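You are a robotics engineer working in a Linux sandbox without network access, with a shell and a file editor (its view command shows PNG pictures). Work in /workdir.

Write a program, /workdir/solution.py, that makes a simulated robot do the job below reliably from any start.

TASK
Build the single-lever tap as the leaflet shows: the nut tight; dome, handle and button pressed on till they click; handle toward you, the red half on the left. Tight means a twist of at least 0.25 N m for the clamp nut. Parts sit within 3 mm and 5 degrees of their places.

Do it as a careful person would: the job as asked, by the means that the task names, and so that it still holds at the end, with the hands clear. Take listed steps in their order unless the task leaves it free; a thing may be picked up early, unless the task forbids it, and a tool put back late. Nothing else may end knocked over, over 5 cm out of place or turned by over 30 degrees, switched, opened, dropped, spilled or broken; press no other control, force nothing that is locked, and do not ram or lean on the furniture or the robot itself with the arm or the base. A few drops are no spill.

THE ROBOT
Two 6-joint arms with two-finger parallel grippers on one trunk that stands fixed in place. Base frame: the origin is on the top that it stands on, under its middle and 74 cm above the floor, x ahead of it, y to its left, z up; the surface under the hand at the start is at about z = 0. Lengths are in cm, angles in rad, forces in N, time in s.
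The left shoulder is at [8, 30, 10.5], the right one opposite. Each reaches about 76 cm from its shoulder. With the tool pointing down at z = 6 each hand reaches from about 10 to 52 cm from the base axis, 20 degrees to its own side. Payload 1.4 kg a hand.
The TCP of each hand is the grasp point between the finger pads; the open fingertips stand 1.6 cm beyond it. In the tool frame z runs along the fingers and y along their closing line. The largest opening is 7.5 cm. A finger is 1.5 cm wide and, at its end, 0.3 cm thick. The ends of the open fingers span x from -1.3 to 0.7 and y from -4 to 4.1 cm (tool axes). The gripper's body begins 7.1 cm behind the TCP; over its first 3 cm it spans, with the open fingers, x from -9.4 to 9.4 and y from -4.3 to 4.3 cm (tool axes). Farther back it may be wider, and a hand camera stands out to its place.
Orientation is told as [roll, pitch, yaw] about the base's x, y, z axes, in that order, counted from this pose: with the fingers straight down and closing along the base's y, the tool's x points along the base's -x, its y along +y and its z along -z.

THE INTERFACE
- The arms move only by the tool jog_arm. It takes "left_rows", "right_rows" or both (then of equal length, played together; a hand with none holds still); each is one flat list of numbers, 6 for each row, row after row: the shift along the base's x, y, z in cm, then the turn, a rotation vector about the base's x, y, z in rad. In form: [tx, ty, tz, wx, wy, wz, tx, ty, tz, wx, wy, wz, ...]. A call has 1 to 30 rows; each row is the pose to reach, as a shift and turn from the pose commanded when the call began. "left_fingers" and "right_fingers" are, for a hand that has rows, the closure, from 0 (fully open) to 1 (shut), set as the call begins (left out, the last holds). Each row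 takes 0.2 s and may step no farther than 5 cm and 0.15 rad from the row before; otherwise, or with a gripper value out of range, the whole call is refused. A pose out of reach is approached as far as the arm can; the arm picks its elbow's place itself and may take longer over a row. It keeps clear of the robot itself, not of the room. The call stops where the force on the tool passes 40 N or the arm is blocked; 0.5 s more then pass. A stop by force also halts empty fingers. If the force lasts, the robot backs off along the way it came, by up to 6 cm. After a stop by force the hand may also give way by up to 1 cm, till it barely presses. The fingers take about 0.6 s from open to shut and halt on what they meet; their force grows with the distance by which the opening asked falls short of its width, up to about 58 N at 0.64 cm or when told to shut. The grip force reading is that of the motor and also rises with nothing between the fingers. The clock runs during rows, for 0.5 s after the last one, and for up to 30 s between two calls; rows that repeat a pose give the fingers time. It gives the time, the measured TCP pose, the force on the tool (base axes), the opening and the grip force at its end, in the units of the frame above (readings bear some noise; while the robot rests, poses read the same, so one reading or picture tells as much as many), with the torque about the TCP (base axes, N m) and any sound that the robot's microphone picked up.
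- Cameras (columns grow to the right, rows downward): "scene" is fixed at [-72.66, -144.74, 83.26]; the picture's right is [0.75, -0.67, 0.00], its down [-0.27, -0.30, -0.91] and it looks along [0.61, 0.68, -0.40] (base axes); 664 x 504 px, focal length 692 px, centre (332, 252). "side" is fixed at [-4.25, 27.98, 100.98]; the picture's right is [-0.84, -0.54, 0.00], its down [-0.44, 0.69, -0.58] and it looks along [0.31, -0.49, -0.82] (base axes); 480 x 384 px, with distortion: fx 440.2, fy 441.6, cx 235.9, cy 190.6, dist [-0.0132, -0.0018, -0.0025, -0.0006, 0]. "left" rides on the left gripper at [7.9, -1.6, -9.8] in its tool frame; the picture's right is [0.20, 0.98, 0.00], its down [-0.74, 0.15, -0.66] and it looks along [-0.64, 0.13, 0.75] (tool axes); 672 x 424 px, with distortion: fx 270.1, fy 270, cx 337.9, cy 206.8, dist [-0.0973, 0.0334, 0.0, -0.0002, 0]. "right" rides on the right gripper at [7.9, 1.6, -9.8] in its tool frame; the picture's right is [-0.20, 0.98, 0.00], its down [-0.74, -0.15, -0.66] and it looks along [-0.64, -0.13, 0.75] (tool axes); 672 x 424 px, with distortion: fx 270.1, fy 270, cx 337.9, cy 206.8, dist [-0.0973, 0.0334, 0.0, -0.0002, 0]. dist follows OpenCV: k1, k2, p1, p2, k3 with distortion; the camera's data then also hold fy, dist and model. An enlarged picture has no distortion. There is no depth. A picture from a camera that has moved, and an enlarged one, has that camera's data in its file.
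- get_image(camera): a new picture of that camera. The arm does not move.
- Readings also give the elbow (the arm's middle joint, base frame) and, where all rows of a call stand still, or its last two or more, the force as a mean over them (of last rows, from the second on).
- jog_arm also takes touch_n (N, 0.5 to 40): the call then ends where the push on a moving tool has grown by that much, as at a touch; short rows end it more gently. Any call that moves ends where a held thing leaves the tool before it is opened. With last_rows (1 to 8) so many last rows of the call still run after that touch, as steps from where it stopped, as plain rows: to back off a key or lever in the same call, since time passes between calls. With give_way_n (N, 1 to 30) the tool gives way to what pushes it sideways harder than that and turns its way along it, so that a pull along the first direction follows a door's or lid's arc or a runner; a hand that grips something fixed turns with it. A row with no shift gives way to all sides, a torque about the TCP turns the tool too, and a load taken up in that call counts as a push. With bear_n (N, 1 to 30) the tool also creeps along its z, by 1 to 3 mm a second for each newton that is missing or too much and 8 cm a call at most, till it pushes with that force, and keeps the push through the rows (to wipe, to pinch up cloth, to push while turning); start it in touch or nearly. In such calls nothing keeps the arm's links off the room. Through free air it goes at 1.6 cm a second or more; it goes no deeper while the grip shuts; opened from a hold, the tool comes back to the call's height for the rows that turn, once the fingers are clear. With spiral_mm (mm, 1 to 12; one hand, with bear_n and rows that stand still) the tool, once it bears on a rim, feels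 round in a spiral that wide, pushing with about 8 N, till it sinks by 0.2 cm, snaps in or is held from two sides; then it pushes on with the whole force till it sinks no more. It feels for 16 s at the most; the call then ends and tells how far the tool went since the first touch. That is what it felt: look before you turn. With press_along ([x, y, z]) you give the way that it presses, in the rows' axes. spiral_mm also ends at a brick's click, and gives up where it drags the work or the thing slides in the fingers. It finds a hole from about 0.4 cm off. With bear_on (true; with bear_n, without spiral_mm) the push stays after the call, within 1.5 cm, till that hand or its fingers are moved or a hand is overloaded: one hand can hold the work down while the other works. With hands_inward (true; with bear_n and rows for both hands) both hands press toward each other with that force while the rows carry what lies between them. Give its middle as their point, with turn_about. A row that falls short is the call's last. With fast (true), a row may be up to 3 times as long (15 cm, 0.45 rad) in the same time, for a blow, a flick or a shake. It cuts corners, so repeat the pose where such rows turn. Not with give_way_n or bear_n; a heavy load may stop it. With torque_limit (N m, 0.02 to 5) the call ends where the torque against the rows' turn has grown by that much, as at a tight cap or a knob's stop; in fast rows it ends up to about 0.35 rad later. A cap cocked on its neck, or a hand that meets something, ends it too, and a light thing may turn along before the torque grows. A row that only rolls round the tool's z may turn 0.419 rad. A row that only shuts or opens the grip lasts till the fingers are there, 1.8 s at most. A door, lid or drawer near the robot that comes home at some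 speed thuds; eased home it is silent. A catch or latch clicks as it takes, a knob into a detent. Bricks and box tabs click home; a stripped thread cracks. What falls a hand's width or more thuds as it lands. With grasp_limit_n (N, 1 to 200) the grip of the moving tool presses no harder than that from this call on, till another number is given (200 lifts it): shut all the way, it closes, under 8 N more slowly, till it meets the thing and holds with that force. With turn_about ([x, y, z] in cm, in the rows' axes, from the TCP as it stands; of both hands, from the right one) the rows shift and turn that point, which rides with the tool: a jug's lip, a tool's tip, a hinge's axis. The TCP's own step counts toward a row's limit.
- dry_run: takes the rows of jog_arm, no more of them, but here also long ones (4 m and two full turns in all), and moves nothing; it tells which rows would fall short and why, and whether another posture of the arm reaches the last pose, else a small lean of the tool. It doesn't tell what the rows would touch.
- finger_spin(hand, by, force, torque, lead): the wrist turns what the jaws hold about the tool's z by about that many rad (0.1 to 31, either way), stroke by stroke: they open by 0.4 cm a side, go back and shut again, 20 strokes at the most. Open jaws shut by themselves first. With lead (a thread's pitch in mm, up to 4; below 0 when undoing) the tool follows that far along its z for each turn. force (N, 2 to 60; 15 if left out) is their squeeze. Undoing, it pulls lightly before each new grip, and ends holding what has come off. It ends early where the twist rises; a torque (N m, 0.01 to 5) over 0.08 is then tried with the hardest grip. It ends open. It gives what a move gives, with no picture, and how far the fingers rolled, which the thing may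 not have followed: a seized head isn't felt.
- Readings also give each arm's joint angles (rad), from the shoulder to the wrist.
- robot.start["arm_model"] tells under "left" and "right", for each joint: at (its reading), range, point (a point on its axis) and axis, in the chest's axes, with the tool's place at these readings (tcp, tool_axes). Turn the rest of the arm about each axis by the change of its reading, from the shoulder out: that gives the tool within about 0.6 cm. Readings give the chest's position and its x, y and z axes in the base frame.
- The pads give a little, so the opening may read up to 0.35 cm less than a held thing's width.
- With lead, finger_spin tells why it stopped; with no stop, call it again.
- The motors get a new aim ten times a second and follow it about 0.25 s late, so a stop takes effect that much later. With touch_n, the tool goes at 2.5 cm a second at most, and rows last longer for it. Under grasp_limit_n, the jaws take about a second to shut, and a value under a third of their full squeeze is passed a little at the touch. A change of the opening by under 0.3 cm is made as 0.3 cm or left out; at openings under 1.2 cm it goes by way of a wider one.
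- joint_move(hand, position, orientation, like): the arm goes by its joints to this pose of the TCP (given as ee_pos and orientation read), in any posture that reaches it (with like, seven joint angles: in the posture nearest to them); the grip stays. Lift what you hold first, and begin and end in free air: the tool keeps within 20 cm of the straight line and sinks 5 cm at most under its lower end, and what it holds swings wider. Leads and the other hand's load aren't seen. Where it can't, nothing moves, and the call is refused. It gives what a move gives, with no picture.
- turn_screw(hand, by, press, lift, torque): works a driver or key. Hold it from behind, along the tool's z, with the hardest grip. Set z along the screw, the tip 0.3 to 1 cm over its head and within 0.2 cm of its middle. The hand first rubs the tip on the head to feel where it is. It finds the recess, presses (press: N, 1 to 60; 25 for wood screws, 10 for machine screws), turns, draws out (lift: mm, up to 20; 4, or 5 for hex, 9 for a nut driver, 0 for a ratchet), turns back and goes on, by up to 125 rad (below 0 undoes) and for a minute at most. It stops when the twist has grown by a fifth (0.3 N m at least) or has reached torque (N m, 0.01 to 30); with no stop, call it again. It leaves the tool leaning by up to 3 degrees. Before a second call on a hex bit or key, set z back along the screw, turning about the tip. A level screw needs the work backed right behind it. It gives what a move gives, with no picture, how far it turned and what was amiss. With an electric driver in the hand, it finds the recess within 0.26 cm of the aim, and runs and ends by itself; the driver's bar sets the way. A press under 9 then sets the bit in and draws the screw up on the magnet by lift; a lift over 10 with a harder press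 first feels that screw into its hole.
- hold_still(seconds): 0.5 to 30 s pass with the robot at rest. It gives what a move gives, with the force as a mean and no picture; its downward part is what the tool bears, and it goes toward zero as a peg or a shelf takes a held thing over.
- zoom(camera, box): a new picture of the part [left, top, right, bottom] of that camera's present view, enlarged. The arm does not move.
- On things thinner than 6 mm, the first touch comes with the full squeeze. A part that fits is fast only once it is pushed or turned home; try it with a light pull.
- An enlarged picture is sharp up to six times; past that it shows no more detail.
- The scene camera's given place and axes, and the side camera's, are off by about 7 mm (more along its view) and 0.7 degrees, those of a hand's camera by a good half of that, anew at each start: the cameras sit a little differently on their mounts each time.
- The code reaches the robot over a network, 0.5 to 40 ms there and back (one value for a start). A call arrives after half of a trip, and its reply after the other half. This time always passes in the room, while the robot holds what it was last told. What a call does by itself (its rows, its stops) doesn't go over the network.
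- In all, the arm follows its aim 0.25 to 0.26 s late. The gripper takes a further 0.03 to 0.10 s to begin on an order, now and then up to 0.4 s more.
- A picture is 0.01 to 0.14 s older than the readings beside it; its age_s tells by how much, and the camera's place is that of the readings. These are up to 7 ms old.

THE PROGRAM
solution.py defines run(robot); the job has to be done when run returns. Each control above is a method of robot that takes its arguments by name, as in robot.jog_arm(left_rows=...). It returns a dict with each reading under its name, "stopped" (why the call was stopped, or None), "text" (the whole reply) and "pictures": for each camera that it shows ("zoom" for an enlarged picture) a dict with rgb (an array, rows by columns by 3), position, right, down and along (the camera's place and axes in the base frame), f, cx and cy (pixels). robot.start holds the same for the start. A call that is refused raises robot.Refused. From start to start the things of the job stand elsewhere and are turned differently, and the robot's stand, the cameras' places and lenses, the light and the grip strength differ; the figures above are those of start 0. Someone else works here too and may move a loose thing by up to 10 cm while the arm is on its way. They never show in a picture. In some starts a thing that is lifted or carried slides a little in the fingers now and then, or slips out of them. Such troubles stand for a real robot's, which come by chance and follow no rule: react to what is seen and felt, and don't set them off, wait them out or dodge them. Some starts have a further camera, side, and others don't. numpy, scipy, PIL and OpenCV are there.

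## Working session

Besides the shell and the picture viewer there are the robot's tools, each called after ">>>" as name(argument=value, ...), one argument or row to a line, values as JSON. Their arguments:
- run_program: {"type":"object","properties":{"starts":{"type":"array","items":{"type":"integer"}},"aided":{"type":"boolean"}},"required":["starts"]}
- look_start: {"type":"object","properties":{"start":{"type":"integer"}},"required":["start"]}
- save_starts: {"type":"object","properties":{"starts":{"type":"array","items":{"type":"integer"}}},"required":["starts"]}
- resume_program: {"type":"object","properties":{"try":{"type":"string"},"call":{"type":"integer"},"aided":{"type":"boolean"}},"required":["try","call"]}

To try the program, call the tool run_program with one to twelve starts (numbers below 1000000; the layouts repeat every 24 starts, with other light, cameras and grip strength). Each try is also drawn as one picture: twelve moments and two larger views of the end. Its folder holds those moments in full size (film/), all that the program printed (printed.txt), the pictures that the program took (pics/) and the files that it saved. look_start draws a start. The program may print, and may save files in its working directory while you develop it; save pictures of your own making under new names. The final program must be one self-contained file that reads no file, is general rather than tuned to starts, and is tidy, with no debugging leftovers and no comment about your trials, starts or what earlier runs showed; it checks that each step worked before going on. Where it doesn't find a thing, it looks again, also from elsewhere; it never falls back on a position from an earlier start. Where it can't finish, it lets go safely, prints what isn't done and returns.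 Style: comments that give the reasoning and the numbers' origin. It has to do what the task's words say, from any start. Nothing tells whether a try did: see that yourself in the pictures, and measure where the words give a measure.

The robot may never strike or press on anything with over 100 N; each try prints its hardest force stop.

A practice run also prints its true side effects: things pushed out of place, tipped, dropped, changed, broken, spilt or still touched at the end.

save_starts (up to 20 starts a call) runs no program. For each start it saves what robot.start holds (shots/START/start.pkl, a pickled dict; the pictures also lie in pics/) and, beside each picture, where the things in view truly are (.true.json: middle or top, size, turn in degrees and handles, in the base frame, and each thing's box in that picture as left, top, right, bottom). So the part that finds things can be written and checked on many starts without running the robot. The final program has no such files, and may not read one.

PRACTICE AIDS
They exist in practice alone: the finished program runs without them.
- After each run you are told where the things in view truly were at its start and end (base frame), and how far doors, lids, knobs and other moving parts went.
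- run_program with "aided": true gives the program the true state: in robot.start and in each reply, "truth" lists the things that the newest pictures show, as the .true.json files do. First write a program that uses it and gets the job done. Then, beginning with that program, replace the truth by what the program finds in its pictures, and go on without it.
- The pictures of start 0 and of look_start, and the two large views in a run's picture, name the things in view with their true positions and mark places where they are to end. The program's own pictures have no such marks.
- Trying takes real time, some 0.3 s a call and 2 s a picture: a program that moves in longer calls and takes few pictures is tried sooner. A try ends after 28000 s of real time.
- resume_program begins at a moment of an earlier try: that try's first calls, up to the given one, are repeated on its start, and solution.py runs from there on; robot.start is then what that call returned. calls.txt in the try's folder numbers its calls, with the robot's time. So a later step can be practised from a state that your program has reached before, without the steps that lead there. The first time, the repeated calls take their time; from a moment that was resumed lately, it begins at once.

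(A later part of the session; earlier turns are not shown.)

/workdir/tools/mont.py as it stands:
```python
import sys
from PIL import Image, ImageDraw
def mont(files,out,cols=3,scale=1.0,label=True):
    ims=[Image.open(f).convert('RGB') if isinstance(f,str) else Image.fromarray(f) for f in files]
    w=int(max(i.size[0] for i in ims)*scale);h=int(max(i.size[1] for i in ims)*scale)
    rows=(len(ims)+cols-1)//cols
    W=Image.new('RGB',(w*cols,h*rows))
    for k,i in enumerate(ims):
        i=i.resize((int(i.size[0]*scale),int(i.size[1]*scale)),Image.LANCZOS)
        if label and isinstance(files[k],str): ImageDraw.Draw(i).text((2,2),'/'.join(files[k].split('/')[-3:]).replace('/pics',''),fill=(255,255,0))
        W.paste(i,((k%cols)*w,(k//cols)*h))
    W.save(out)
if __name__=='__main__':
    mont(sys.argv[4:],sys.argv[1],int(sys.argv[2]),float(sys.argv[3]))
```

```bash
cd /workdir; cat exp/full.py; cat tools/ov.py tools/sm.py tools/rp.py | head -120; grep -n "o3[01]\b" runs/034_start17/out.txt | head; grep -n CHECKPOINT runs/034_start17/out.txt
```

```text
def wrap_method(cls,name,after):
    f=getattr(cls,name)
    def g(self,*a,**k):
        r=f(self,*a,**k); after(r,self,*a,**k); return r
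    setattr(cls,name,g)
def announced(name,text):
    f=globals()[name]
    def g(*a,**k):
        say(name.upper(),text(*a,**k)); return f(*a,**k)
    globals()[name]=g
TRUE_NAME={v:k for k,v in KINDS.items()}
def truth(kind): show_truth(TRUE_NAME[kind])
def plan_text(p):
    return '%s %s cost %.1f %s lean %.2f open %.1f at %s target %s'%(p.thing.kind,p.arm.name,p.cost,'VIA' if p.target is None else 'final',tilt_of(-p.grasp),p.opening,p.thing.T[:2,3],'' if p.target is None else np.r_[p.target[:3,3],yaw_of(p.target)])
logged('best_plan',lambda r,*a: say('plan',plan_text(r)))
announced('grip',lambda cell,plan: plan_text(plan))
logged('grip',lambda r,cell,plan: say('gripped',r,plan.arm.opening,plan.arm.reading('grasp_force'),plan.arm.read_angles(),g6(gap(inv(plan.arm.in_hand),plan.grasp)) if r else ''))
logged('locate',lambda r,cell,arm,thing,whole: (say('located',thing.kind,'off %.2f'%r,cell.pose_of(thing)[:3,3]),truth(thing.kind)))
logged('inspect',lambda r,cell,arm,thing,*a: (say('inspected',thing.kind,r,g6(gap(cell.stack[thing],np.eye(4)))),truth(thing.kind)))
logged('examine',lambda f,cell,arm,kind,*a: sys._getframe(2).f_code.co_name=='locate' and keep(f.view,shape_of(kind),f,kind,'LOCATE'))
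logged('look_in_hand',lambda r,cell,arm: truth(arm.held.kind))
announced('put_down',lambda cell,arm: arm.held.kind)
logged('choose_place',lambda r,cell,arm: say('place',r[:3,3],'tilt %.2f yaw %.2f'%(tilt_of(r),yaw_of(r)),'tool lean %.2f'%tilt_of(-r@inv(arm.in_hand))))
announced('let_go',lambda cell,arm,on_tap=None: '%s %s'%(arm.held.kind,(arm.true_pose()@arm.in_hand)[:3,3]))
announced('swivel',lambda cell,step,yaw: '%s %.2f'%(step.kind,yaw))
announced('survey',lambda cell,wanted,tries: [t.kind for t in wanted][:2])
logged('go_to_view',lambda r,cell,arm,thing,*a: say('view',thing.kind,arm.name,arm.true_pose()[:3,3],'lean %.2f'%tilt_of(-arm.true_pose())))
wrap_method(Arm,'steady',lambda r,self,*a: say('  steady',g6(r)))
def fstate(self):
    return 'z %.2f %s F %s M %s op %.2f'%(self.height,g6(gap(self.arm.held_pose,self.goal(self.height)))[[0,1,3,4,5]],self.arm.reading('ft_force'),self.arm.reading('wrist_torque'),self.arm.opening)
wrap_method(Fitting,'see',lambda r,self,*a,**k: say('  see',fstate(self)))
wrap_method(Fitting,'play',lambda r,self,h,f=0,t=0,**k: say('  play to %.2f F %.0f turn %.2f:'%(np.ravel(h)[-1],np.ravel(f)[-1],np.ravel(t)[-1]),fstate(self)))
for _n in ('approach','slide_on','press','tighten','swivel'):
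    def _w(n):
        f=getattr(Fitting,n)
        def g(self,*a):
            say(n.upper(),self.step.kind,*a); f(self,*a); say('done',n,self.step.secured); truth(self.step.kind)
        setattr(Fitting,n,g)
    _w(_n)
_init=Setback.__init__
def _sb(self,*a): _init(self,*a); say('SETBACK',*a)
Setback.__init__=_sb
_persist=persist; _S['p']=0; _S['skip']=0
def persist(cell,step,action):
    _S['p']+=1
    if _S['p']<_S['skip']: return True
    checkpoint('p%d'%_S['p'],dict(cell=cell,p=_S['p']))
    say('=====',action.__name__,step.kind); r=_persist(cell,step,action); say('RESULT',action.__name__,step.kind,r,'whim',step.whim,'cpu %.0f'%time.process_time()); return r
_run=run
def run(robot):
    global Cell,wake_up,survey
    st=resumed(robot)
    if st:
        cell=_S['cell']=st['cell']; cell.readings=robot.start; _S['skip']=st['p']; real=survey
        def first(*a):
            global survey
            survey=real
        wake_up=lambda cell: None; survey=first
        undone=build(cell); withdraw(cell); print(undone)
    else: _run(robot)
    say('END')
def snap(arm,tag,radius=16):
    cell=arm.cell; ims=[]
    for cam in ('scene','side'):
        p=cell.robot.start['pictures'].get(cam) if cam in cell.robot.start['pictures'] else None
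        if p is None: continue
        C=np.array([p['right'],p['down'],p['along']])@(arm.true_pose()[:3,3]+4*UP-p['position'])
        ims.append(cell.call('zoom',camera=cam,box=zoom_box(p,C,radius))['pictures']['zoom']['rgb'])
    ims.append(cell.call('get_image',camera=arm.name)['pictures'][arm.name]['rgb'])
    _S['k']+=1; cv2.imwrite('o%03d_%03d_snap%s.jpg'%(_S['k'],_S['n'],tag),np.hstack([cv2.resize(i,(i.shape[1]*424//i.shape[0],424)) for i in ims])[...,::-1])
    say('SNAP',tag,'o%d'%_S['k'],arm.read_angles(),'F',arm.reading('ft_force'),'M',arm.reading('wrist_torque'))
wrap_method(Arm,'steady',lambda r,self,T,*a: r[2]>.45 and self.held is None and self.true_pose()[2,3]<4 and snap(self,'blocked'))

_steady=Arm.steady
def _weigh(self,T,speed=4.0):
    r=_steady(self,T,speed)
    if self.held is not None:
        with open('weigh.txt','a') as f: print(json.dumps(dict(n=_S['n'],kind=self.held.kind,arm=self.name,load=self.load,aim=self.aim.tolist(),read=self.read_angles().tolist(),sent=self.kin.inverse(self.sent)[0].tolist(),in_hand=self.in_hand.tolist(),F=self.reading('ft_force'),M=self.reading('wrist_torque'))),file=f)
    return r
Arm.steady=_weigh
import sys,glob; sys.path.insert(0,'/workdir/tools')
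from mont import mont
run=sys.argv[1]; fs=[]
for a in sys.argv[4:]:
    s,o=a.split(':'); fs+=glob.glob(f'/workdir/runs/{run}_start{s}/o{int(o):03d}_*.jpg')
mont(fs,'/tmp/m.png',int(sys.argv[2]),float(sys.argv[3]))
"""short report of a run: python tools/sm.py RUN [starts]"""
import sys,glob,re
run=sys.argv[1]
for d in sorted(glob.glob(f'/workdir/runs/{run}_start*'),key=lambda d:int(d.split('start')[-1].split('_')[0])):
    if sys.argv[2:] and d.split('start')[-1] not in sys.argv[2:]: continue
    L=open(d+'/out.txt').read().splitlines(); print('##',d.split('/')[-1],L[-1][:60],open(d+'/printed.txt').read().strip().splitlines()[-1:][:1])
    for l in L:
        if 'SETBACK' in l or re.search(r'\] (SWIVEL \w+ -?\d|PUT_DOWN|SURVEY \[.\w+( \w+)?.\])',l) or 'inspected' in l and 'False' in l: print('   ',l[:110])
import sys,io; sys.path.insert(0,'/workdir/tools')
from sv import *
class _U(pickle.Unpickler):
    def persistent_load(self,p): return globals()[p[1]] if p[0]=='cls' else None
def load_ck(run,s,tag):
    st,n,clock=_U(open(f'/workdir/runs/{run}_start{s}/ck_{tag}.pkl','rb')).load(); return st
def whole_views(run,s,cell):
    for f in sorted(glob.glob(f'/workdir/runs/{run}_start{s}/pics/*.png')):
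        name=f.split('_')[-1][:-4]
        if name not in('left','right') or f.split('/')[-1].startswith('000'): continue
        arm=cell.arms[name=='right']; v=View(load_pic(f))
        v.blockers=[(Shape(*hand_pieces(0,0.12)),inv(arm.mount))]
        yield f.split('/')[-1],arm,v
47:[43 45s]    fit nut score 0.81 n 656 surprise 13 [ 0.18  0.01  0.38 -0.01  1.18 -0.42] LOCATE o30
52:[53 55s]    fit nut score 0.21 n 457 surprise 0 [ 0.09  0.08  0.01 -0.09 -0.07  0.12] LOCATE o31
267:[241 427s] CHECKPOINT p1 call 241
```

```bash
cd /workdir; cat exp/dev.py
```

```text
import pickle, os, time, sys, json, glob
np.set_printoptions(precision=2,suppress=True,linewidth=200)
START=int(os.getcwd().split('start')[-1].split('_')[0]) if 'start' in os.getcwd() else 0
_out=open('out.txt','w'); _S={'n':0,'k':0,'cell':None}
def say(*a):
    c=_S['cell']; print('[%d %.0fs]'%(_S['n'],c.readings['clock'] if c else 0),*a,file=_out,flush=True)
def g6(d): return np.r_[d[:3],np.degrees(d[3:])].round(2)
_call=Cell.call
def call(self,name,**k):
    _S['cell']=self; r=_call(self,name,**k); _S['n']+=1
    if 'truth' in r: _S['truth']=r['truth']
    extra=[l for l in r['text'].splitlines() if not l.startswith(('left_','right_','chest','clock','left joints','right joints'))]
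    if extra and name not in('zoom','get_image','dry_run'): say('  TEXT',name,' | '.join(extra)[:300])
    return r
Cell.call=call
def overlay(view,bodies,tag):
    im=view.rgb.copy()
    for sh,T in bodies:
        e=view.edge_points(sh,T,4)
        for (u,v) in e['uv']:
            im[int(v+.5),int(u+.5)]=(255,0,255)
    _S['k']+=1; cv2.imwrite('o%03d_%03d_%s.jpg'%(_S['k'],_S['n'],tag),im[...,::-1],[cv2.IMWRITE_JPEG_QUALITY,92])
def logged(name,show):
    f=globals()[name]
    def g(*a,**k):
        r=f(*a,**k); show(r,*a,**k); return r
    globals()[name]=g
def keep(view,sh,f,name,text=''):
    say('   fit',name,'score %.2f n %d surprise %.0f'%(f.score,f.count,f.surprise),g6(gap(f.T,f.prior)),text,'o%d'%(_S['k']+1))
    overlay(view,[(sh,f.T)],name.replace(' ',''))
def miss(kind,T):
    c=lambda T: apply(T,(7.6,0,4.5)) if kind=='spout' else apply(T,(7,0,0)) if kind=='peg board' else T[:3,3]
    L=[true_pose_of(t) for t in saved_truth(START) if KINDS[t['name']]==kind]
    if not L: return 0,0
    B=min(L,key=lambda B:norm(c(B)-c(T)))
    if kind=='spout' and abs(B[2,2])<.5: return norm((c(B)-c(T))[:2]),math.degrees(tilt_of(T)-tilt_of(B))
    return norm((c(B)-c(T))[:2]),math.degrees(wrap(math.atan2(T[1,0],T[0,0])-math.atan2(B[1,0],B[0,0])))
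_search=search; _S['quiet']=0
def search(view,shape,poses,covariance,others=(),keep_=2,**k):
    f=_search(view,shape,poses,covariance,others,k.get('keep',keep_))
    if not _S['quiet']: keep(view,shape,f,next((k[0] for k,s in _shapes.items() if s is shape),'tap'))
    return f
def quiet(name):
    f=globals()[name]
    def g(*a,**k):
        _S['quiet']+=1
        try: return f(*a,**k)
        finally: _S['quiet']-=1
    globals()[name]=g
quiet('examine'); quiet('check_known')
logged('rated',lambda f,sight,kind,fit,*a: hasattr(f,'view') and keep(f.view,shape_of(kind),f,kind,'col %.2f share %.2f EX q %.2f range %.0f off %.1f yaw %.0f'%(f.colour,f.share,f.quality,norm(f.T[:3,3]-f.view.eye),*miss(kind,f.T))))
logged('offers',lambda r,cell,arm,sight,kind,rests: r and say('   offers',kind,['%.2f/%.2f off %.0f'%(f.quality,f.colour,miss(kind,f.T)[0]) for f in r]))
def _known(r,cell,arm,sight): _S['sight']=sight
logged('check_known',_known)
def _scan(r,cell,arm,*a,**k):
    v=_S['sight'].view; b=v.blockers; v.blockers=b[:2]
    overlay(v,[(sh,v.T@A) for sh,A in b[2:]],'scan')
    say('SCAN',arm.name,arm.read_angles(),'missing',[t.kind for t in cell.things if not t.sure],'o%d'%_S['k'])
logged('scan',_scan)
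KINDS={'base ring':'base ring','glide ring':'glide ring','tap spout':'spout','tap cartridge':'cartridge','clamp nut':'nut','dome cover':'dome','tap handle':'handle','red and blue button':'button','single-lever tap leaflet':'leaflet','peg board':'peg board','ribbed board':'ribbed board'}
def true_pose_of(t):
    k=KINDS[t['name']]; c=np.array(t['centre']); yaw=math.radians(t['yaw'])
    if k=='leaflet': return flat_pose(c[0],c[1],0,yaw)@flat_pose(0,-9.65,0,-math.pi/2)
    if k=='peg board': return flat_pose(c[0],c[1],0,yaw)@flat_pose(7,0,0,math.pi)
    if k=='ribbed board': return flat_pose(c[0],c[1],0,yaw)
    R=rot([0,0,yaw-math.pi/2])
    if k=='spout':
        R=R@rot([0,math.radians(t['tilt']),0]); return pose(R,c-R@[7.6,0,4.5])
    if k=='handle': c=c-R@[3.1,0,0]
    return pose(R,(c[0],c[1],t['foot_top_z'][0]))
def saved_truth(s):
    T={}
    for f in glob.glob(f'/workdir/shots/{s%24}/pics/*.true.json'):
        for t in json.load(open(f))['things']: T[(t['name'],tuple(t['centre']))]=t
    return list(T.values())
def show_truth(name=''):
    for t in _S.get('truth',[]):
        if name in t['name']: say('   TRUE',t['name'],t['centre'],'yaw',t['yaw'],'tilt',t['tilt'],t['foot_top_z'])
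import io
class _P(pickle.Pickler):
    def persistent_id(self,o):
        if isinstance(o,type) and globals().get(o.__name__) is o: return ('cls',o.__name__)
        if o is _S.get('robot'): return ('robot',)
class _U(pickle.Unpickler):
    def persistent_load(self,p): return globals()[p[1]] if p[0]=='cls' else _S['robot']
def checkpoint(tag,state):
    with open('ck_%s.pkl'%tag,'wb') as f: _P(f).dump((state,_S['n'],_S['cell'].readings['clock']))
    say('CHECKPOINT',tag,'call',_S['n'])
def resumed(robot):
    """the state of the checkpoint named in /workdir/resume.txt, if this is a resumed try"""
    _S['robot']=robot
    if robot.start.get('clock',1)==0: return None
    state,_S['n'],clock=_U(open('/workdir/'+open('/workdir/resume.txt').read().strip(),'rb')).load()
    return state
```

```bash
cd /workdir; sed -n 40,75p runs/034_start17/out.txt | cut -c1-190; python tools/ov.py 034 2 1.0 17:30 17:31
```

```text
[35 31s] SCAN left [-0.6  -0.43  1.79  1.47  1.57 -0.  ] missing ['nut'] o26
[37 37s]    offers nut ['0.81/0.96 off 1']
[38 37s]    fit nut score 0.83 n 761 surprise 5 [ 0.03  0.06  0.2  -0.26  0.4  -1.1 ] col 0.95 share 1.00 EX q 0.81 range 28 off 1.0 yaw -68 o27
[38 37s] SCAN left [ 1.8  -0.3   1.89  1.49  1.58  0.  ] missing [] o28
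[38 37s] FLIP nut 1
[41 45s] view nut left [ 0.21 15.26 16.14] lean 0.36
[42 45s] SCAN left [ 1.86 -0.51  2.05  1.47  1.25 -1.19] missing [] o29
[43 45s]    fit nut score 0.81 n 656 surprise 13 [ 0.18  0.01  0.38 -0.01  1.18 -0.42] LOCATE o30
[43 45s] located nut off 0.59 [-3.61 16.11  0.03]
[43 45s]    TRUE clamp nut [-4.9, 16.0, 1.3] yaw 157.0 tilt 0 [0.0, 2.6]
[49 45s] GRIP nut left cost 20.6 VIA lean 0.79 open 6.6 at [-3.61 16.11] target 
[52 55s]   steady [ 0.02 -0.   -0.01  0.06 -0.2  -0.05]
[53 55s]    fit nut score 0.21 n 457 surprise 0 [ 0.09  0.08  0.01 -0.09 -0.07  0.12] LOCATE o31
[53 55s] SETBACK the nut isn't where it was
[53 55s] FLIP FAILED UnboundLocalError("cannot access local variable 'plan' where it is not associated with a value")
[53 55s] FLIP dome 1
[56 65s] view dome left [10.98 -7.52 16.67] lean 0.37
[57 65s] SCAN left [ 1.42  0.27  1.36  1.24  1.36 -0.65] missing ['nut'] o32
[58 65s]    fit dome score 0.63 n 360 surprise 4 [ 0.6  -0.12  0.49 -0.6   0.13 -0.11] LOCATE o33
[58 65s] located dome off 0.58 [  9.42 -10.72   0.01]
[58 65s]    TRUE dome cover [8.4, -10.8, 1.8] yaw 177.0 tilt 0 [0.0, 3.6]
[59 65s] GRIP dome left cost 19.7 VIA lean 0.82 open 7.3 at [  9.42 -10.72] target 
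[61 70s]   steady [-0.02  0.03 -0.07  0.25  0.28 -0.04]
[62 70s]    fit dome score 0.69 n 280 surprise 2 [-0.21  0.09  0.08  0.54  0.28  1.68] LOCATE o34
[62 70s] located dome off 0.11 [  9.32 -10.73   0.01]
[62 70s]    TRUE dome cover [8.4, -10.8, 1.8] yaw 177.0 tilt 0 [0.0, 3.6]
[63 73s]   steady [-0.12  0.    0.05  0.01 -0.04 -0.13]
[64 76s]   steady [-0.02  0.03  0.03 -0.05 -0.09 -0.06]
[65 78s] gripped True 5.42 51.5 [ 1.25  0.38  1.86  0.65  0.77 -1.17] [ 0.02  0.01  0.07  0.08 -0.14 -0.09]
[66 82s]   steady [-0.06  0.04 -0.07  0.22 -0.19 -0.03]
[67 82s]    fit dome score 0.87 n 134 surprise 3 [-0.08 -0.    0.06  1.1   0.76  0.55]  o35
[67 82s]    TRUE dome cover [8.2, -10.7, 6.7] yaw 177.0 tilt 1 [4.9, 8.5]
[67 82s] PUT_DOWN dome
[67 82s] place [13.09  6.43  2.75] tilt 1.57 yaw -2.62 tool lean 0.75
[70 94s]    fit dome score 0.97 n 135 surprise 0 [ 0.   -0.01  0.01  0.01  0.17  0.2 ]  o36
[70 94s]    TRUE dome cover [12.7, 8.1, 7.9] yaw -31.0 tilt 90 [4.1, 11.7]
```

View /tmp/m.png

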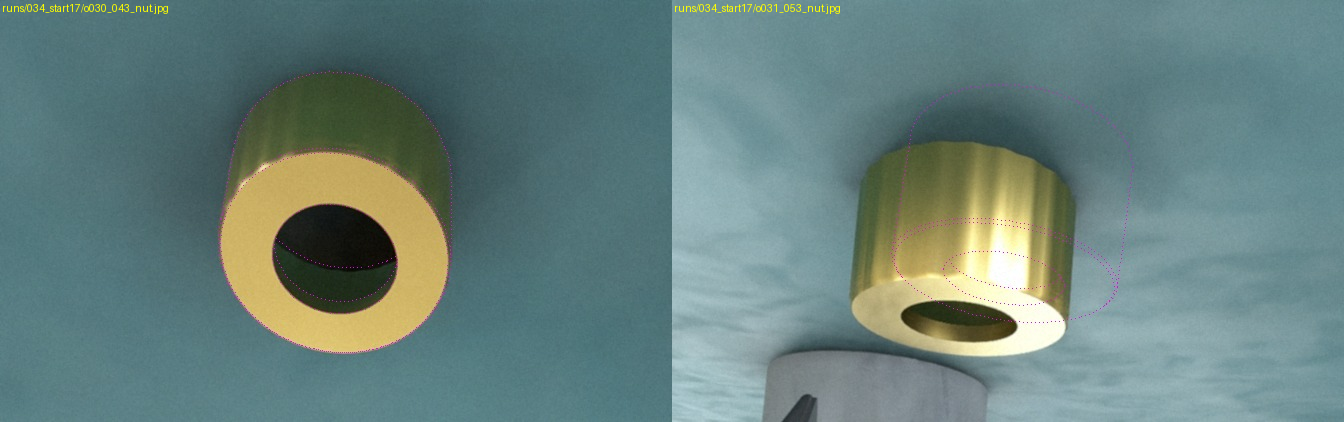

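```bash
cd /workdir; grep -n "level=" src/*; ls runs | grep 029; for d in runs/029_* runs/028_* runs/033_*; do echo -n "$d: "; grep "fit dome.*\(EX\|LOCATE\)" $d/out.txt | awk '{printf "%s%s ", $6, ($0 ~ /LOCATE/ ? "L":"E")}'; echo; done
```

```text
src/d_vision.py:218:def best_slide(view, shape, T, reach, others=(), level=False):
029_start25
029_start26
029_start27
029_start29
029_start30
029_start31
029_start33
029_start34
029_start37
029_start42
runs/029_start25: 0.27E 0.40E 0.69E 0.29E 0.46L 0.39L 0.50E 0.69E 0.48L 0.38L 0.51E 0.64E 0.40L 0.52E 0.66E 0.59L 0.45L 
runs/029_start26: 1.00E 0.82E 0.77L 0.79L 
runs/029_start27: 0.73E 0.68L 0.67L 
runs/029_start29: 0.48E 0.36E 0.92E 
runs/029_start30: 0.81E 0.69L 0.70L 
runs/029_start31: 0.94E 0.51E 0.94E 0.98E 0.94E 0.30E 
runs/029_start33: 0.41E 0.80E 
runs/029_start34: 0.75E 0.25E 0.67L 0.76L 
runs/029_start37: 0.69E 0.67L 0.73L 
runs/029_start42: 0.30E 0.95E 0.50E 
runs/028_start0: 0.84L 0.69L 0.84E 0.80L 0.70L 
runs/033_start28: grep: runs/033_start28/out.txt: No such file or directory
```

```bash
cd /workdir; for s in 30 34; do echo "## $s"; awk '/===== straighten/,/RESULT straighten/' runs/029_start$s/out.txt | grep -v "steady\|CHECK\|plan " | cut -c1-150 | head -48; done
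```

```text
## 30
[439 797s] ===== straighten spout
[440 799s] view spout left [20.23 23.43 17.1 ] lean 0.34
[441 799s]    fit tap score 0.93 n 417 surprise 1 [ 0.06 -0.03  0.06 -0.11 -0.14 -0.  ]  o165
[441 799s]    fit spout score 0.77 n 120 surprise 2 [ 0.03  0.   -0.03  0.45  1.63 -0.2 ]  o166
[441 799s] inspected spout True [-0.09 -0.    3.33 -0.45  0.17 -0.14]
[441 799s]    TRUE tap spout [29.4, 24.6, 7.7] yaw -90.0 tilt 2 [2.9, 12.5]
[441 799s] RESULT straighten spout True setbacks 0 cpu 69
[468 848s] ===== straighten handle
[469 850s] view handle left [27.92 23.98 21.21] lean 0.34
[470 850s]    fit tap score 0.89 n 524 surprise 1 [ 0.02 -0.06  0.01 -0.06 -0.02 -0.1 ]  o179
[470 850s]    fit handle score 0.83 n 143 surprise 0 [-0.01  0.02 -0.    0.04 -0.15  1.68]  o180
[470 850s] inspected handle True [ 0.01 -0.02 12.7  -0.05  0.14 -0.28]
[470 850s]    TRUE tap handle [33.8, 24.5, 14.4] yaw -90.0 tilt 0 [12.7, 16.1]
[470 850s] RESULT straighten handle True setbacks 0 cpu 74
[499 912s] ===== straighten spout
[500 915s] view spout left [21.7  29.66 16.88] lean 0.36
[501 915s]    fit tap score 0.85 n 382 surprise 2 [ 0.07  0.12  0.04  0.05 -0.09  0.16]  o200
[501 915s]    fit spout score 0.70 n 133 surprise 1 [ 0.02 -0.01 -0.04  0.2   1.57 -0.74]  o201
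[501 915s] inspected spout True [-0.08  0.01  3.32 -0.15  0.22 -2.6 ]
[501 915s]    TRUE tap spout [29.4, 24.6, 7.7] yaw -90.0 tilt 2 [2.9, 12.5]
[501 915s] SWIVEL spout 0.00
[502 919s] view spout left [19.92 23.87 16.81] lean 0.32
[503 919s] SCAN left [ 0.47 -0.52  2.02  1.35  1.75  0.52] missing [] o202
[504 919s]    fit tap score 0.89 n 399 surprise 1 [-0.01 -0.01 -0.01 -0.1   0.01  0.03]  o203
[504 919s]    fit spout score 0.47 n 139 surprise 0 [ 0.01 -0.01  0.04  0.22 -0.07  0.44]  o204
[504 919s] inspected spout False [-0.07  0.    3.35  0.04  1.78 -2.6 ]
[504 919s]    TRUE tap spout [29.4, 24.6, 7.7] yaw -90.0 tilt 2 [2.9, 12.5]
[504 919s] SETBACK the spout doesn't show on the tap
[505 921s] view spout left [19.92 23.83 16.78] lean 0.31
[506 921s]    fit tap score 0.91 n 398 surprise 0 [ 0.01 -0.    0.01 -0.02 -0.02 -0.  ]  o205
[506 921s]    fit spout score 0.76 n 122 surprise 2 [ 0.03 -0.   -0.05  0.31  1.69  0.69]  o206
[506 921s] inspected spout True [-0.09  0.    3.3  -0.31  0.1  -0.2 ]
[506 921s]    TRUE tap spout [29.4, 24.6, 7.7] yaw -90.0 tilt 2 [2.9, 12.5]
[506 921s] RESULT straighten spout True setbacks 1 cpu 86
[506 921s] ===== straighten handle
[507 924s] view handle left [28.09 24.83 22.96] lean 0.56
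[508 924s]    fit tap score 0.88 n 638 surprise 3 [ 0.07  0.07  0.01 -0.1  -0.11  0.12]  o207
[508 924s]    fit handle score 0.77 n 110 surprise 0 [-0.    0.02  0.01 -0.2   0.12 -1.5 ]  o208
[508 924s] inspected handle True [ 0.   -0.02 12.71  0.19 -0.12 -0.05]
[508 924s]    TRUE tap handle [33.8, 24.5, 14.4] yaw -90.0 tilt 0 [12.7, 16.1]
[508 924s] RESULT straighten handle True setbacks 0 cpu 87
## 34
[422 736s] ===== straighten spout
[423 738s] view spout right [ 26.67 -10.51  15.7 ] lean 0.53
[424 738s]    fit tap score 0.88 n 453 surprise 3 [ 0.06  0.13  0.12  0.2  -0.2   0.1 ]  o178
[424 738s]    fit spout score 0.64 n 181 surprise 0 [ 0.01 -0.    0.04 -0.03  0.26  2.31]  o179
[424 738s] inspected spout True [-0.07  0.    3.4   0.03  1.52  0.13]
[424 738s]    TRUE tap spout [29.4, -5.5, 7.7] yaw -90.0 tilt 2 [2.9, 12.5]
[424 738s] RESULT straighten spout True setbacks 0 cpu 56
[460 803s] ===== straighten handle
[461 805s] view handle right [28.78 -7.22 22.86] lean 0.60
[462 805s]    fit tap score 0.85 n 460 surprise 1 [ 0.01 -0.02  0.03  0.02 -0.01 -0.02]  o200
[462 805s]    fit handle score 0.86 n 149 surprise 0 [ 0.02 -0.02  0.05  0.12  0.25  1.05]  o201
[462 805s] inspected handle True [-0.02  0.02 12.76 -0.11 -0.25 -1.85]
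[462 805s]    TRUE tap handle [33.8, -5.4, 14.4] yaw -91.0 tilt 0 [12.7, 16.1]
[462 805s] RESULT straighten handle True setbacks 0 cpu 64
[489 854s] ===== straighten spout
[490 857s] view spout right [ 23.8  -13.77  16.13] lean 0.28
[491 857s]    fit tap score 0.90 n 374 surprise 2 [ 0.02  0.11  0.1   0.19 -0.09  0.1 ]  o216
[491 857s]    fit spout score 0.63 n 121 surprise 3 [ 0.01  0.02 -0.01 -0.08  2.13  3.94]  o217
[491 857s] inspected spout True [-0.08 -0.01  3.35  0.05 -0.33  4.07]
[491 857s]    TRUE tap spout [29.4, -5.5, 7.7] yaw -90.0 tilt 2 [2.9, 12.5]
[491 857s] SWIVEL spout 0.00
[492 861s] view spout right [20.48 -8.89 16.19] lean 0.34
[493 861s] SCAN right [ 1.03 -0.1   1.75  1.24  1.82  0.78] missing [] o218
[494 861s]    fit tap score 0.89 n 385 surprise 0 [-0.01  0.01  0.01  0.04  0.02  0.  ]  o219
[494 861s]    fit spout score 0.45 n 118 surprise 1 [ 0.   -0.    0.07 -0.23  0.99  0.29]  o220
[494 861s] inspected spout False [-0.07 -0.    3.35 -0.06  1.78  4.07]
[494 861s]    TRUE tap spout [29.4, -5.5, 7.7] yaw -90.0 tilt 2 [2.9, 12.5]
[494 861s] SETBACK the spout doesn't show on the tap
[495 864s] view spout right [20.47 -8.91 16.13] lean 0.34
[496 864s]    fit tap score 0.88 n 385 surprise 0 [-0.    0.01  0.01  0.03 -0.01  0.01]  o221
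[496 864s]    fit spout score 0.82 n 120 surprise 1 [ 0.02  0.   -0.03  0.16  1.63 -0.25]  o222
[496 864s] inspected spout True [-0.09 -0.    3.33 -0.14  0.16  0.39]
[496 864s]    TRUE tap spout [29.4, -5.5, 7.7] yaw -90.0 tilt 2 [2.9, 12.5]
[496 864s] RESULT straighten spout True setbacks 1 cpu 72
[496 864s] ===== straighten handle
[497 866s] view handle right [28.81 -8.2  22.57] lean 0.58
[498 866s]    fit tap score 0.87 n 647 surprise 5 [ 0.15 -0.04  0.08  0.16 -0.11 -0.14]  o223
[498 866s]    fit handle score 0.87 n 109 surprise 0 [ 0.01 -0.01  0.03 -0.01  0.38  0.01]  o224
[498 866s] inspected handle True [-0.01  0.01 12.73  0.03 -0.37 -1.83]
[498 866s]    TRUE tap handle [33.8, -5.4, 14.4] yaw -91.0 tilt 0 [12.7, 16.1]
[498 866s] RESULT straighten handle True setbacks 0 cpu 72
```

```bash
cd /workdir; python tools/ov.py 029 3 0.75 30:201 30:204 30:206 34:217 34:220 34:222
```

```text
(no output)
```

View /tmp/m.png

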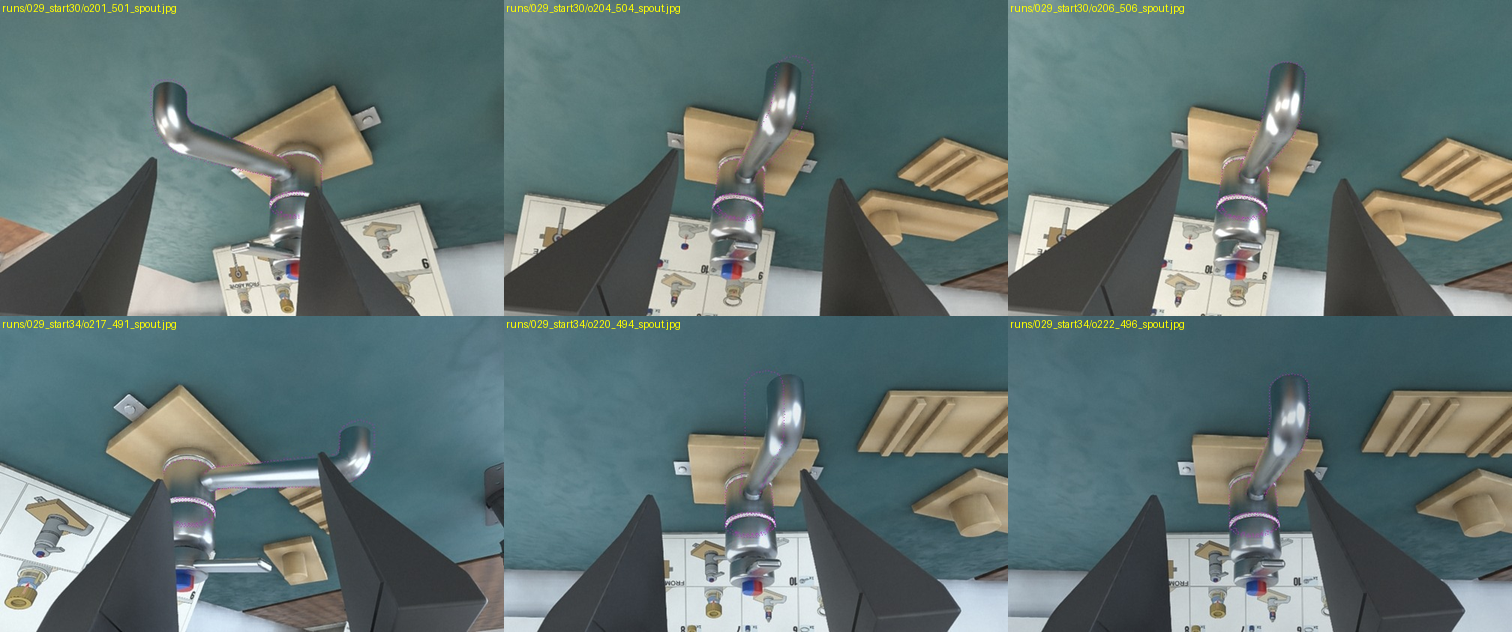

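```bash
cd /workdir; ls runs/029_start34 | grep -v "^o[0-9]" ; for d in runs/029_* runs/028*; do echo "$d: $(grep 'TRUE tap handle' $d/out.txt | tail -1 | sed 's/.*yaw/H yaw/' | cut -c1-14) $(grep 'TRUE red and' $d/out.txt | tail -1 | sed 's/.*yaw/B yaw/'| cut -c1-14) $(grep 'TRUE tap cartr' $d/out.txt | tail -1 | sed 's/.*yaw/C yaw/'| cut -c1-14) $(grep 'TRUE tap spout' $d/out.txt | tail -1 | sed 's/.*yaw/S yaw/'| cut -c1-14) $(grep 'inspected handle' $d/out.txt | tail -1 | awk '{print "h",$NF}') $(grep 'inspected button' $d/out.txt | tail -1 | awk '{print "b",$NF}')"; done; awk '/===== advance button/,/RESULT advance button/' runs/029_start34/out.txt | grep -v "steady\|CHECK\|plan " | cut -c1-150
```

```text
calls.txt
ck_p1.pkl
ck_p10.pkl
ck_p11.pkl
ck_p12.pkl
ck_p13.pkl
ck_p2.pkl
ck_p3.pkl
ck_p4.pkl
ck_p5.pkl
ck_p6.pkl
ck_p7.pkl
ck_p8.pkl
ck_p9.pkl
film
film.png
out.txt
pics
printed.txt
solution.py
weigh.txt
runs/029_start25: H yaw -13.0 ti  C yaw -91.0 ti S yaw -89.0 ti  
runs/029_start26: H yaw -137.0 t B yaw -137.0 t C yaw -135.0 t S yaw -135.0 t h -2.23] b -1.74]
runs/029_start27: H yaw -132.0 t B yaw -132.0 t C yaw -134.0 t S yaw -136.0 t h 2.48] b ]
runs/029_start29:    S yaw 153.0 ti  
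runs/029_start30: H yaw -90.0 ti B yaw -86.0 ti C yaw -90.0 ti S yaw -90.0 ti h -0.05] b 4.26]
runs/029_start31:      
runs/029_start33:    S yaw -63.0 ti  
runs/029_start34: H yaw -91.0 ti B yaw -92.0 ti C yaw -91.0 ti S yaw -90.0 ti h -1.83] b -1.98]
runs/029_start37: H yaw -89.0 ti B yaw -90.0 ti C yaw -90.0 ti S yaw -90.0 ti h ] b 0.58]
runs/029_start42:    S yaw -180.0 t  
runs/028_start0: H yaw -88.0 ti B yaw -89.0 ti C yaw -90.0 ti S yaw -89.0 ti h 1.42] b 0.89]
[462 805s] ===== advance button
[463 809s] view button right [ 22.2  -19.21  14.57] lean 0.30
[464 809s] SCAN right [ 0.61 -0.39  2.04  1.14  1.56 -0.  ] missing [] o202
[465 809s]    fit button score 0.97 n 502 surprise 0 [-0.07 -0.03  0.03 -0.02  0.08 -0.36] LOCATE o203
[465 809s] located button off 0.06 [ 27.02 -15.16   0.01]
[465 809s]    TRUE red and blue button [28.2, -14.8, 0.5] yaw -109.0 tilt 0 [0.0, 1.0]
[465 809s] GRIP button right cost 2.4 final lean 0.36 open 3.8 at [ 27.02 -15.16] target [ 0.   0.  14.7 -0. ]
[468 815s]    fit button score 0.97 n 498 surprise 1 [-0.12  0.04  0.09  0.02  0.06 -0.19] LOCATE o204
[468 815s] located button off 0.12 [ 26.9  -15.13   0.01]
[468 815s]    TRUE red and blue button [28.2, -14.8, 0.5] yaw -109.0 tilt 0 [0.0, 1.0]
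[471 823s] gripped True 1.86 50.7 [ 0.63 -0.15  2.38  0.49  1.61  0.2 ] [-0.   -0.    0.03 -0.22  0.08 -0.08]
[473 827s]    fit button score 0.99 n 262 surprise 2 [-0.04  0.03  0.09  0.04  0.01 -0.04]  o205
[473 827s]    TRUE red and blue button [28.2, -14.7, 5.5] yaw -109.0 tilt 0 [5.0, 6.0]
[473 827s] APPROACH button
[475 831s]    fit button score 0.97 n 124 surprise 0 [ 0.03  0.03 -0.04 -0.27  0.32  0.12]  o206
[475 831s]    fit tap score 0.85 n 348 surprise 3 [ 0.04  0.16  0.02  0.18  0.02 -0.05]  o207
[475 831s]   see z 20.08 [-0.11 -0.48 -0.64  0.17  0.01] F [0.7, -0.2, -0.2] M [-0.08, 0.03, -0.01] op 1.86
[477 834s]    fit button score 0.97 n 224 surprise 0 [ 0.   -0.01  0.01  0.21 -0.22 -0.02]  o208
[477 834s]    fit tap score 0.89 n 164 surprise 0 [-0.01 -0.02  0.   -0.04  0.01  0.  ]  o209
[477 834s]   see z 17.49 [-0.05  0.01  0.38  0.01 -0.1 ] F [-0.1, -0.8, 0.1] M [0.02, 0.02, -0.01] op 1.86
[479 838s]    fit button score 0.97 n 224 surprise 0 [-0.   -0.    0.   -0.01  0.03 -0.01]  o210
[479 838s]    fit tap score 0.84 n 162 surprise 1 [ 0.01 -0.06  0.01 -0.09 -0.03 -0.  ]  o211
[479 838s]   see z 16.47 [-0.04  0.02 -0.15 -0.09  0.  ] F [0.1, 0.0, 0.5] M [0.03, 0.04, 0.05] op 1.86
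[479 838s] done approach False
[479 838s]    TRUE red and blue button [36.9, -5.5, 17.0] yaw -92.0 tilt 0 [16.5, 17.5]
[479 838s] SLIDE_ON button 15.2
[481 841s]    fit button score 0.98 n 222 surprise 0 [ 0.    0.   -0.    0.03  0.    0.07]  o212
[481 841s]    fit tap score 0.88 n 164 surprise 0 [-0.01 -0.02 -0.01 -0.03  0.04 -0.01]  o213
[481 841s]   see z 15.54 [ 0.02  0.01 -0.09  0.04  0.18] F [0.3, -0.2, 0.2] M [0.0, -0.02, 0.04] op 1.86
[482 845s]   play to 15.10 F 4 turn 0.00: z 14.75 [-0.07 -0.07 -0.29  0.64 -0.01] F [-0.6, 0.4, 2.2] M [0.04, -0.03, 0.01] op 1.86
[482 845s] done slide_on False
[482 845s]    TRUE red and blue button [36.9, -5.5, 15.3] yaw -92.0 tilt 0 [14.8, 15.8]
[482 845s] PRESS button
[483 847s]   play to 14.80 F 5 turn 0.00: z 14.71 [-0.06 -0.08  0.04  0.25 -0.13] F [0.8, 0.5, 5.4] M [-0.06, 0.08, 0.0] op 1.86
[484 848s]   TEXT jog_arm heard: snap
[484 848s]   play to 14.80 F 9 turn 0.00: z 14.53 [-0.02 -0.09 -0.35  0.54  0.06] F [0.9, 1.0, 9.0] M [0.0, 0.02, 0.03] op 1.86
[485 850s]   play to 14.70 F 0 turn 0.00: z 14.68 [ 0.01 -0.04  0.06  0.06 -0.06] F [-0.9, -0.6, -1.0] M [-0.01, 0.03, -0.01] op 1.86
[485 850s] done press True
[485 850s]    TRUE red and blue button [37.0, -5.5, 15.2] yaw -92.0 tilt 0 [14.7, 15.7]
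[485 850s] LET_GO button [36.02 -5.97 14.68]
[488 854s] view button right [31.85 -9.65 20.9 ] lean 0.30
[489 854s]    fit tap score 0.86 n 316 surprise 1 [ 0.06 -0.    0.04  0.05  0.03 -0.08]  o214
[489 854s]    fit button score 0.93 n 251 surprise 0 [ 0.01  0.01 -0.03 -0.07  0.06 -0.13]  o215
[489 854s] inspected button True [-0.   -0.01 14.67  0.07 -0.06 -1.98]
[489 854s]    TRUE red and blue button [37.0, -5.5, 15.2] yaw -92.0 tilt 0 [14.7, 15.7]
[489 854s] RESULT advance button True setbacks 0 cpu 69
```

```bash
cd /workdir; awk '/===== advance button/,/RESULT advance button/' runs/029_start30/out.txt | grep -v "steady\|CHECK\|plan \|fit tap" | cut -c1-150 | sed -n 8,45p;  awk '/===== advance handle/,/RESULT straighten handle/' runs/029_start27/out.txt | grep -v "steady\|CHECK\|plan \|fit tap" | cut -c1-150 | tail -22
```

```text
[476 863s]    fit button score 0.94 n 451 surprise 0 [ 0.04  0.04  0.02 -0.22  0.05  0.09] LOCATE o183
[476 863s] located button off 0.07 [40.97 -7.07  0.  ]
[476 863s]    TRUE red and blue button [41.6, -7.2, 0.5] yaw 12.0 tilt 0 [0.0, 1.0]
[479 871s] gripped True 1.87 56.9 [0.99 0.94 0.91 1.15 2.29 1.46] [-0.    0.01 -0.05 -0.13  0.11  0.16]
[481 875s]    fit button score 0.98 n 234 surprise 0 [-0.    0.    0.02 -0.17  0.16  0.11]  o184
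[481 875s]    TRUE red and blue button [41.6, -7.3, 5.9] yaw 12.0 tilt 0 [5.4, 6.4]
[481 875s] APPROACH button
[483 881s]    fit button score 0.74 n 92 surprise 0 [ 0.01 -0.03 -0.02 -0.27 -0.08 -0.03]  o185
[483 881s]    fit button score 0.88 n 90 surprise 0 [ 0.1  -0.34 -0.24 -2.2  -0.53  0.06]  o186
[483 881s]   see z 18.76 [ 0.04 -0.1  12.66  3.06  0.1 ] F [1.9, 0.1, 2.4] M [-0.01, 0.09, 0.03] op 1.85
[485 885s]    fit button score 0.65 n 195 surprise 0 [-0.   -0.   -0.01 -0.32 -0.01 -0.01]  o188
[485 885s]    fit button score 0.69 n 198 surprise 0 [-0.12  0.44  0.09  1.6   0.54 -0.01]  o189
[485 885s]   see z 17.23 [ 0.1   0.16 -0.53 -0.09  0.29] F [0.5, 0.5, -0.1] M [0.01, -0.01, 0.04] op 1.85
[487 889s]    fit button score 0.68 n 195 surprise 0 [-0.   -0.01  0.   -0.13  0.09 -0.07]  o191
[487 889s]    fit button score 0.75 n 197 surprise 0 [-0.12  0.45  0.1   2.08  0.62  0.06]  o192
[487 889s]   see z 16.72 [ -0.04   0.14 -12.74  -3.62  -0.27] F [0.2, -0.3, -0.7] M [-0.01, 0.02, 0.03] op 1.85
[489 894s]    fit button score 0.78 n 197 surprise 0 [-0.    0.01  0.    0.06  0.07  0.13]  o194
[489 894s]   see z 16.43 [-0.08  0.   -0.08  0.36  0.05] F [-0.2, 0.3, -0.4] M [0.02, -0.03, 0.0] op 1.85
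[489 894s] done approach False
[489 894s]    TRUE red and blue button [36.8, 24.5, 17.0] yaw -85.0 tilt 1 [16.5, 17.5]
[489 894s] SLIDE_ON button 15.2
[491 898s]    fit button score 0.77 n 197 surprise 0 [-0.01  0.01  0.01 -0.12 -0.01  0.07]  o196
[491 898s]   see z 15.64 [ 0.01 -0.06 -0.18  0.07  0.27] F [-0.7, 0.5, 0.2] M [0.01, 0.03, 0.0] op 1.85
[492 902s]   play to 15.10 F 4 turn 0.00: z 14.72 [-0.07  0.09  0.21  0.61 -0.05] F [0.3, -0.4, 2.7] M [0.0, 0.01, 0.02] op 1.85
[492 902s] done slide_on False
[492 902s]    TRUE red and blue button [36.9, 24.5, 15.3] yaw -86.0 tilt 1 [14.8, 15.8]
[492 902s] PRESS button
[493 903s]   play to 14.80 F 5 turn 0.00: z 14.67 [-0.08  0.12  0.32  0.07 -0.06] F [-1.4, -0.4, 3.2] M [-0.06, 0.02, 0.02] op 1.85
[494 905s]   TEXT jog_arm heard: snap
[494 905s]   play to 14.80 F 9 turn 0.00: z 14.50 [-0.09  0.18  0.32  0.29 -0.19] F [0.5, -1.1, 6.9] M [-0.1, 0.02, -0.01] op 1.85
[495 906s]   play to 14.70 F 0 turn 0.00: z 14.66 [-0.04 -0.07 -0.17  0.19 -0.1 ] F [0.6, 0.6, 1.8] M [-0.01, -0.02, -0.01] op 1.85
[495 906s] done press True
[495 906s]    TRUE red and blue button [36.9, 24.5, 15.2] yaw -86.0 tilt 0 [14.7, 15.7]
[495 906s] LET_GO button [36.22 24.75 14.66]
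[498 912s] view button left [32.62 27.8  23.95] lean 0.59
[499 912s]    fit button score 0.92 n 253 surprise 0 [-0.01 -0.02 -0.02 -0.2  -0.24  4.54]  o199
[499 912s] inspected button True [ 0.01  0.01 14.68  0.2   0.23  4.26]
[499 912s]    TRUE red and blue button [36.9, 24.5, 15.2] yaw -86.0 tilt 0 [14.7, 15.7]
[474 842s] done slide_on False
[474 842s]    TRUE tap handle [34.0, 21.5, 14.8] yaw -132.0 tilt 2 [12.9, 16.6]
[474 842s] PRESS handle
[475 843s]   play to 12.85 F 12 turn 0.00: z 12.64 [ 0.02 -0.11 -0.18  0.2   0.09] F [0.7, 0.4, 9.4] M [-0.09, -0.03, -0.02] op 4.38
[476 845s]   play to 12.85 F 18 turn 0.00: z 12.53 [ 0.01 -0.07  0.05  0.6   0.09] F [0.4, -0.4, 15.4] M [-0.02, -0.09, -0.01] op 4.38
[477 846s]   TEXT jog_arm heard: snap
[477 846s]   play to 12.85 F 24 turn 0.00: z 12.47 [-0.04 -0.06  0.02  0.96  0.03] F [-0.6, 0.0, 20.2] M [-0.22, -0.19, -0.02] op 4.38
[478 848s]   play to 12.70 F 0 turn 0.00: z 12.59 [ 0.08 -0.12 -0.47  0.06  0.03] F [-0.8, 1.8, -2.9] M [-0.34, 0.14, -0.06] op 4.38
[478 848s] done press True
[478 848s]    TRUE tap handle [34.0, 21.5, 14.4] yaw -132.0 tilt 0 [12.7, 16.1]
[478 848s] LET_GO handle [37.7  18.91 12.59]
[481 853s] view handle left [32.57 23.38 22.06] lean 0.42
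[482 853s]    fit handle score 0.76 n 156 surprise 0 [ 0.   -0.   -0.03 -0.33 -0.01  1.96]  o179
[482 853s] inspected handle True [-0.    0.   12.67  0.23  0.24  1.96]
[482 853s]    TRUE tap handle [34.0, 21.5, 14.4] yaw -132.0 tilt 0 [12.7, 16.1]
[482 853s] RESULT advance handle True setbacks 0 cpu 66
[482 853s] ===== straighten handle
[483 855s] view handle left [32.42 23.3  22.05] lean 0.41
[484 855s]    fit handle score 0.88 n 153 surprise 0 [ 0.   -0.02 -0.02 -0.26  0.09  0.52]  o181
[484 855s] inspected handle True [-0.01  0.01 12.68  0.25  0.12  2.48]
[484 855s]    TRUE tap handle [34.0, 21.5, 14.4] yaw -132.0 tilt 0 [12.7, 16.1]
[484 855s] RESULT straighten handle True setbacks 0 cpu 67
```

```bash
cd /workdir; python - <<'E'
import cv2,glob,numpy as np
ims=[]
for o in (184,186,189,196):
    f=glob.glob(f'runs/029_start30/o{o}_*')[0]; im=cv2.imread(f)
    m=(im[...,0]>200)&(im[...,2]>200)&(im[...,1]<110); v,u=np.nonzero(m); c=int(np.median(u)),int(np.median(v)); r=max(int(np.ptp(u)*.8),40)
    ims.append(cv2.resize(cv2.getRectSubPix(im,(2*r,2*r),c),(360,360),interpolation=cv2.INTER_CUBIC))
cv2.imwrite('/tmp/m.png',np.hstack(ims))
E
```

```text
numpy/_core/fromnumeric.py:3860: RuntimeWarning: Mean of empty slice.
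  return _methods._mean(a, axis=axis, dtype=dtype,
numpy/_core/_methods.py:144: RuntimeWarning: invalid value encountered in scalar divide
  ret = ret.dtype.type(ret / rcount)
Traceback (most recent call last):
  File "<stdin>", line 5, in <module>
ValueError: cannot convert float NaN to integer
```

View /tmp/m.png

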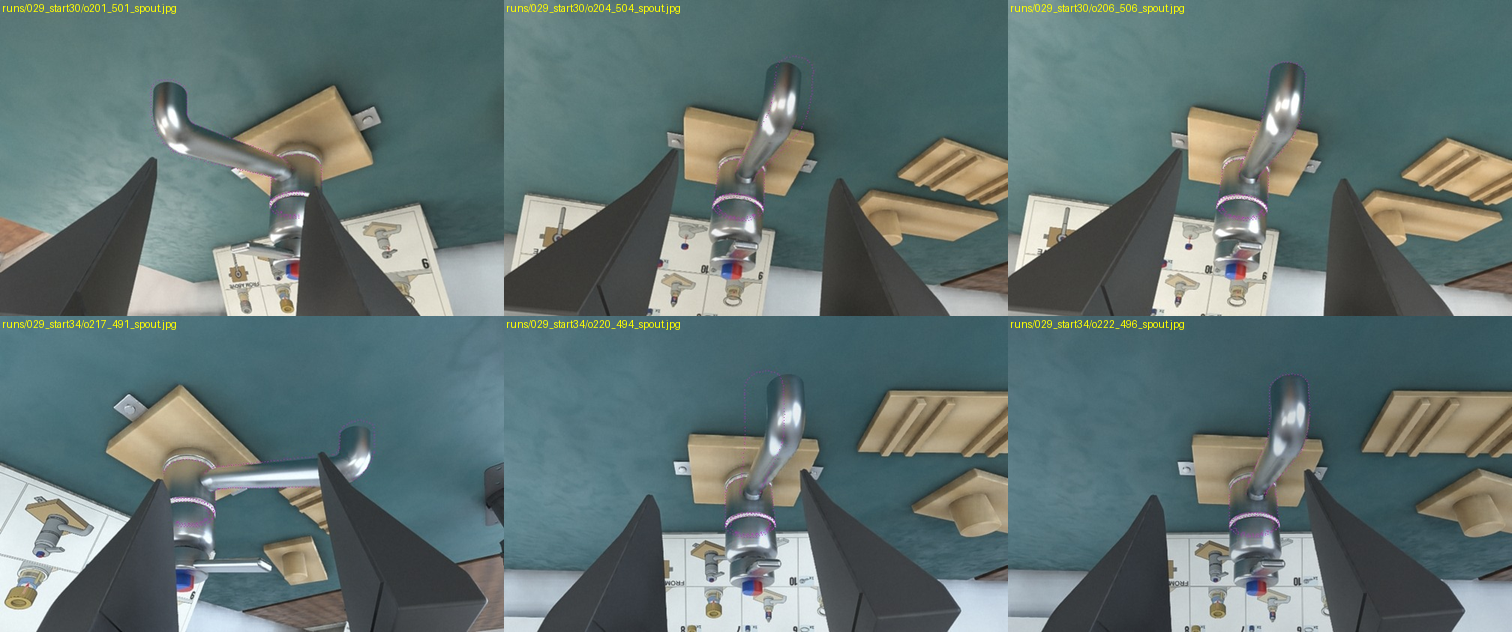

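```bash
cd /workdir; python - <<'E'
import cv2,glob,numpy as np
ims=[]
for o in (184,186,189,196):
    f=glob.glob(f'runs/029_start30/o{o}_*')[0]; im=cv2.imread(f).astype(int)
    m=(im[...,2]-im[...,1]>70)&(im[...,2]-im[...,0]>50); v,u=np.nonzero(m); c=int(np.median(u)),int(np.median(v)); r=max(int(np.sqrt(m.sum())*1.6),30)
    ims.append(cv2.resize(cv2.getRectSubPix(im.astype(np.uint8),(2*r,2*r),c),(360,360),interpolation=cv2.INTER_CUBIC))
cv2.imwrite('/tmp/m.png',np.hstack(ims))
E
```

```text
(no output)
```

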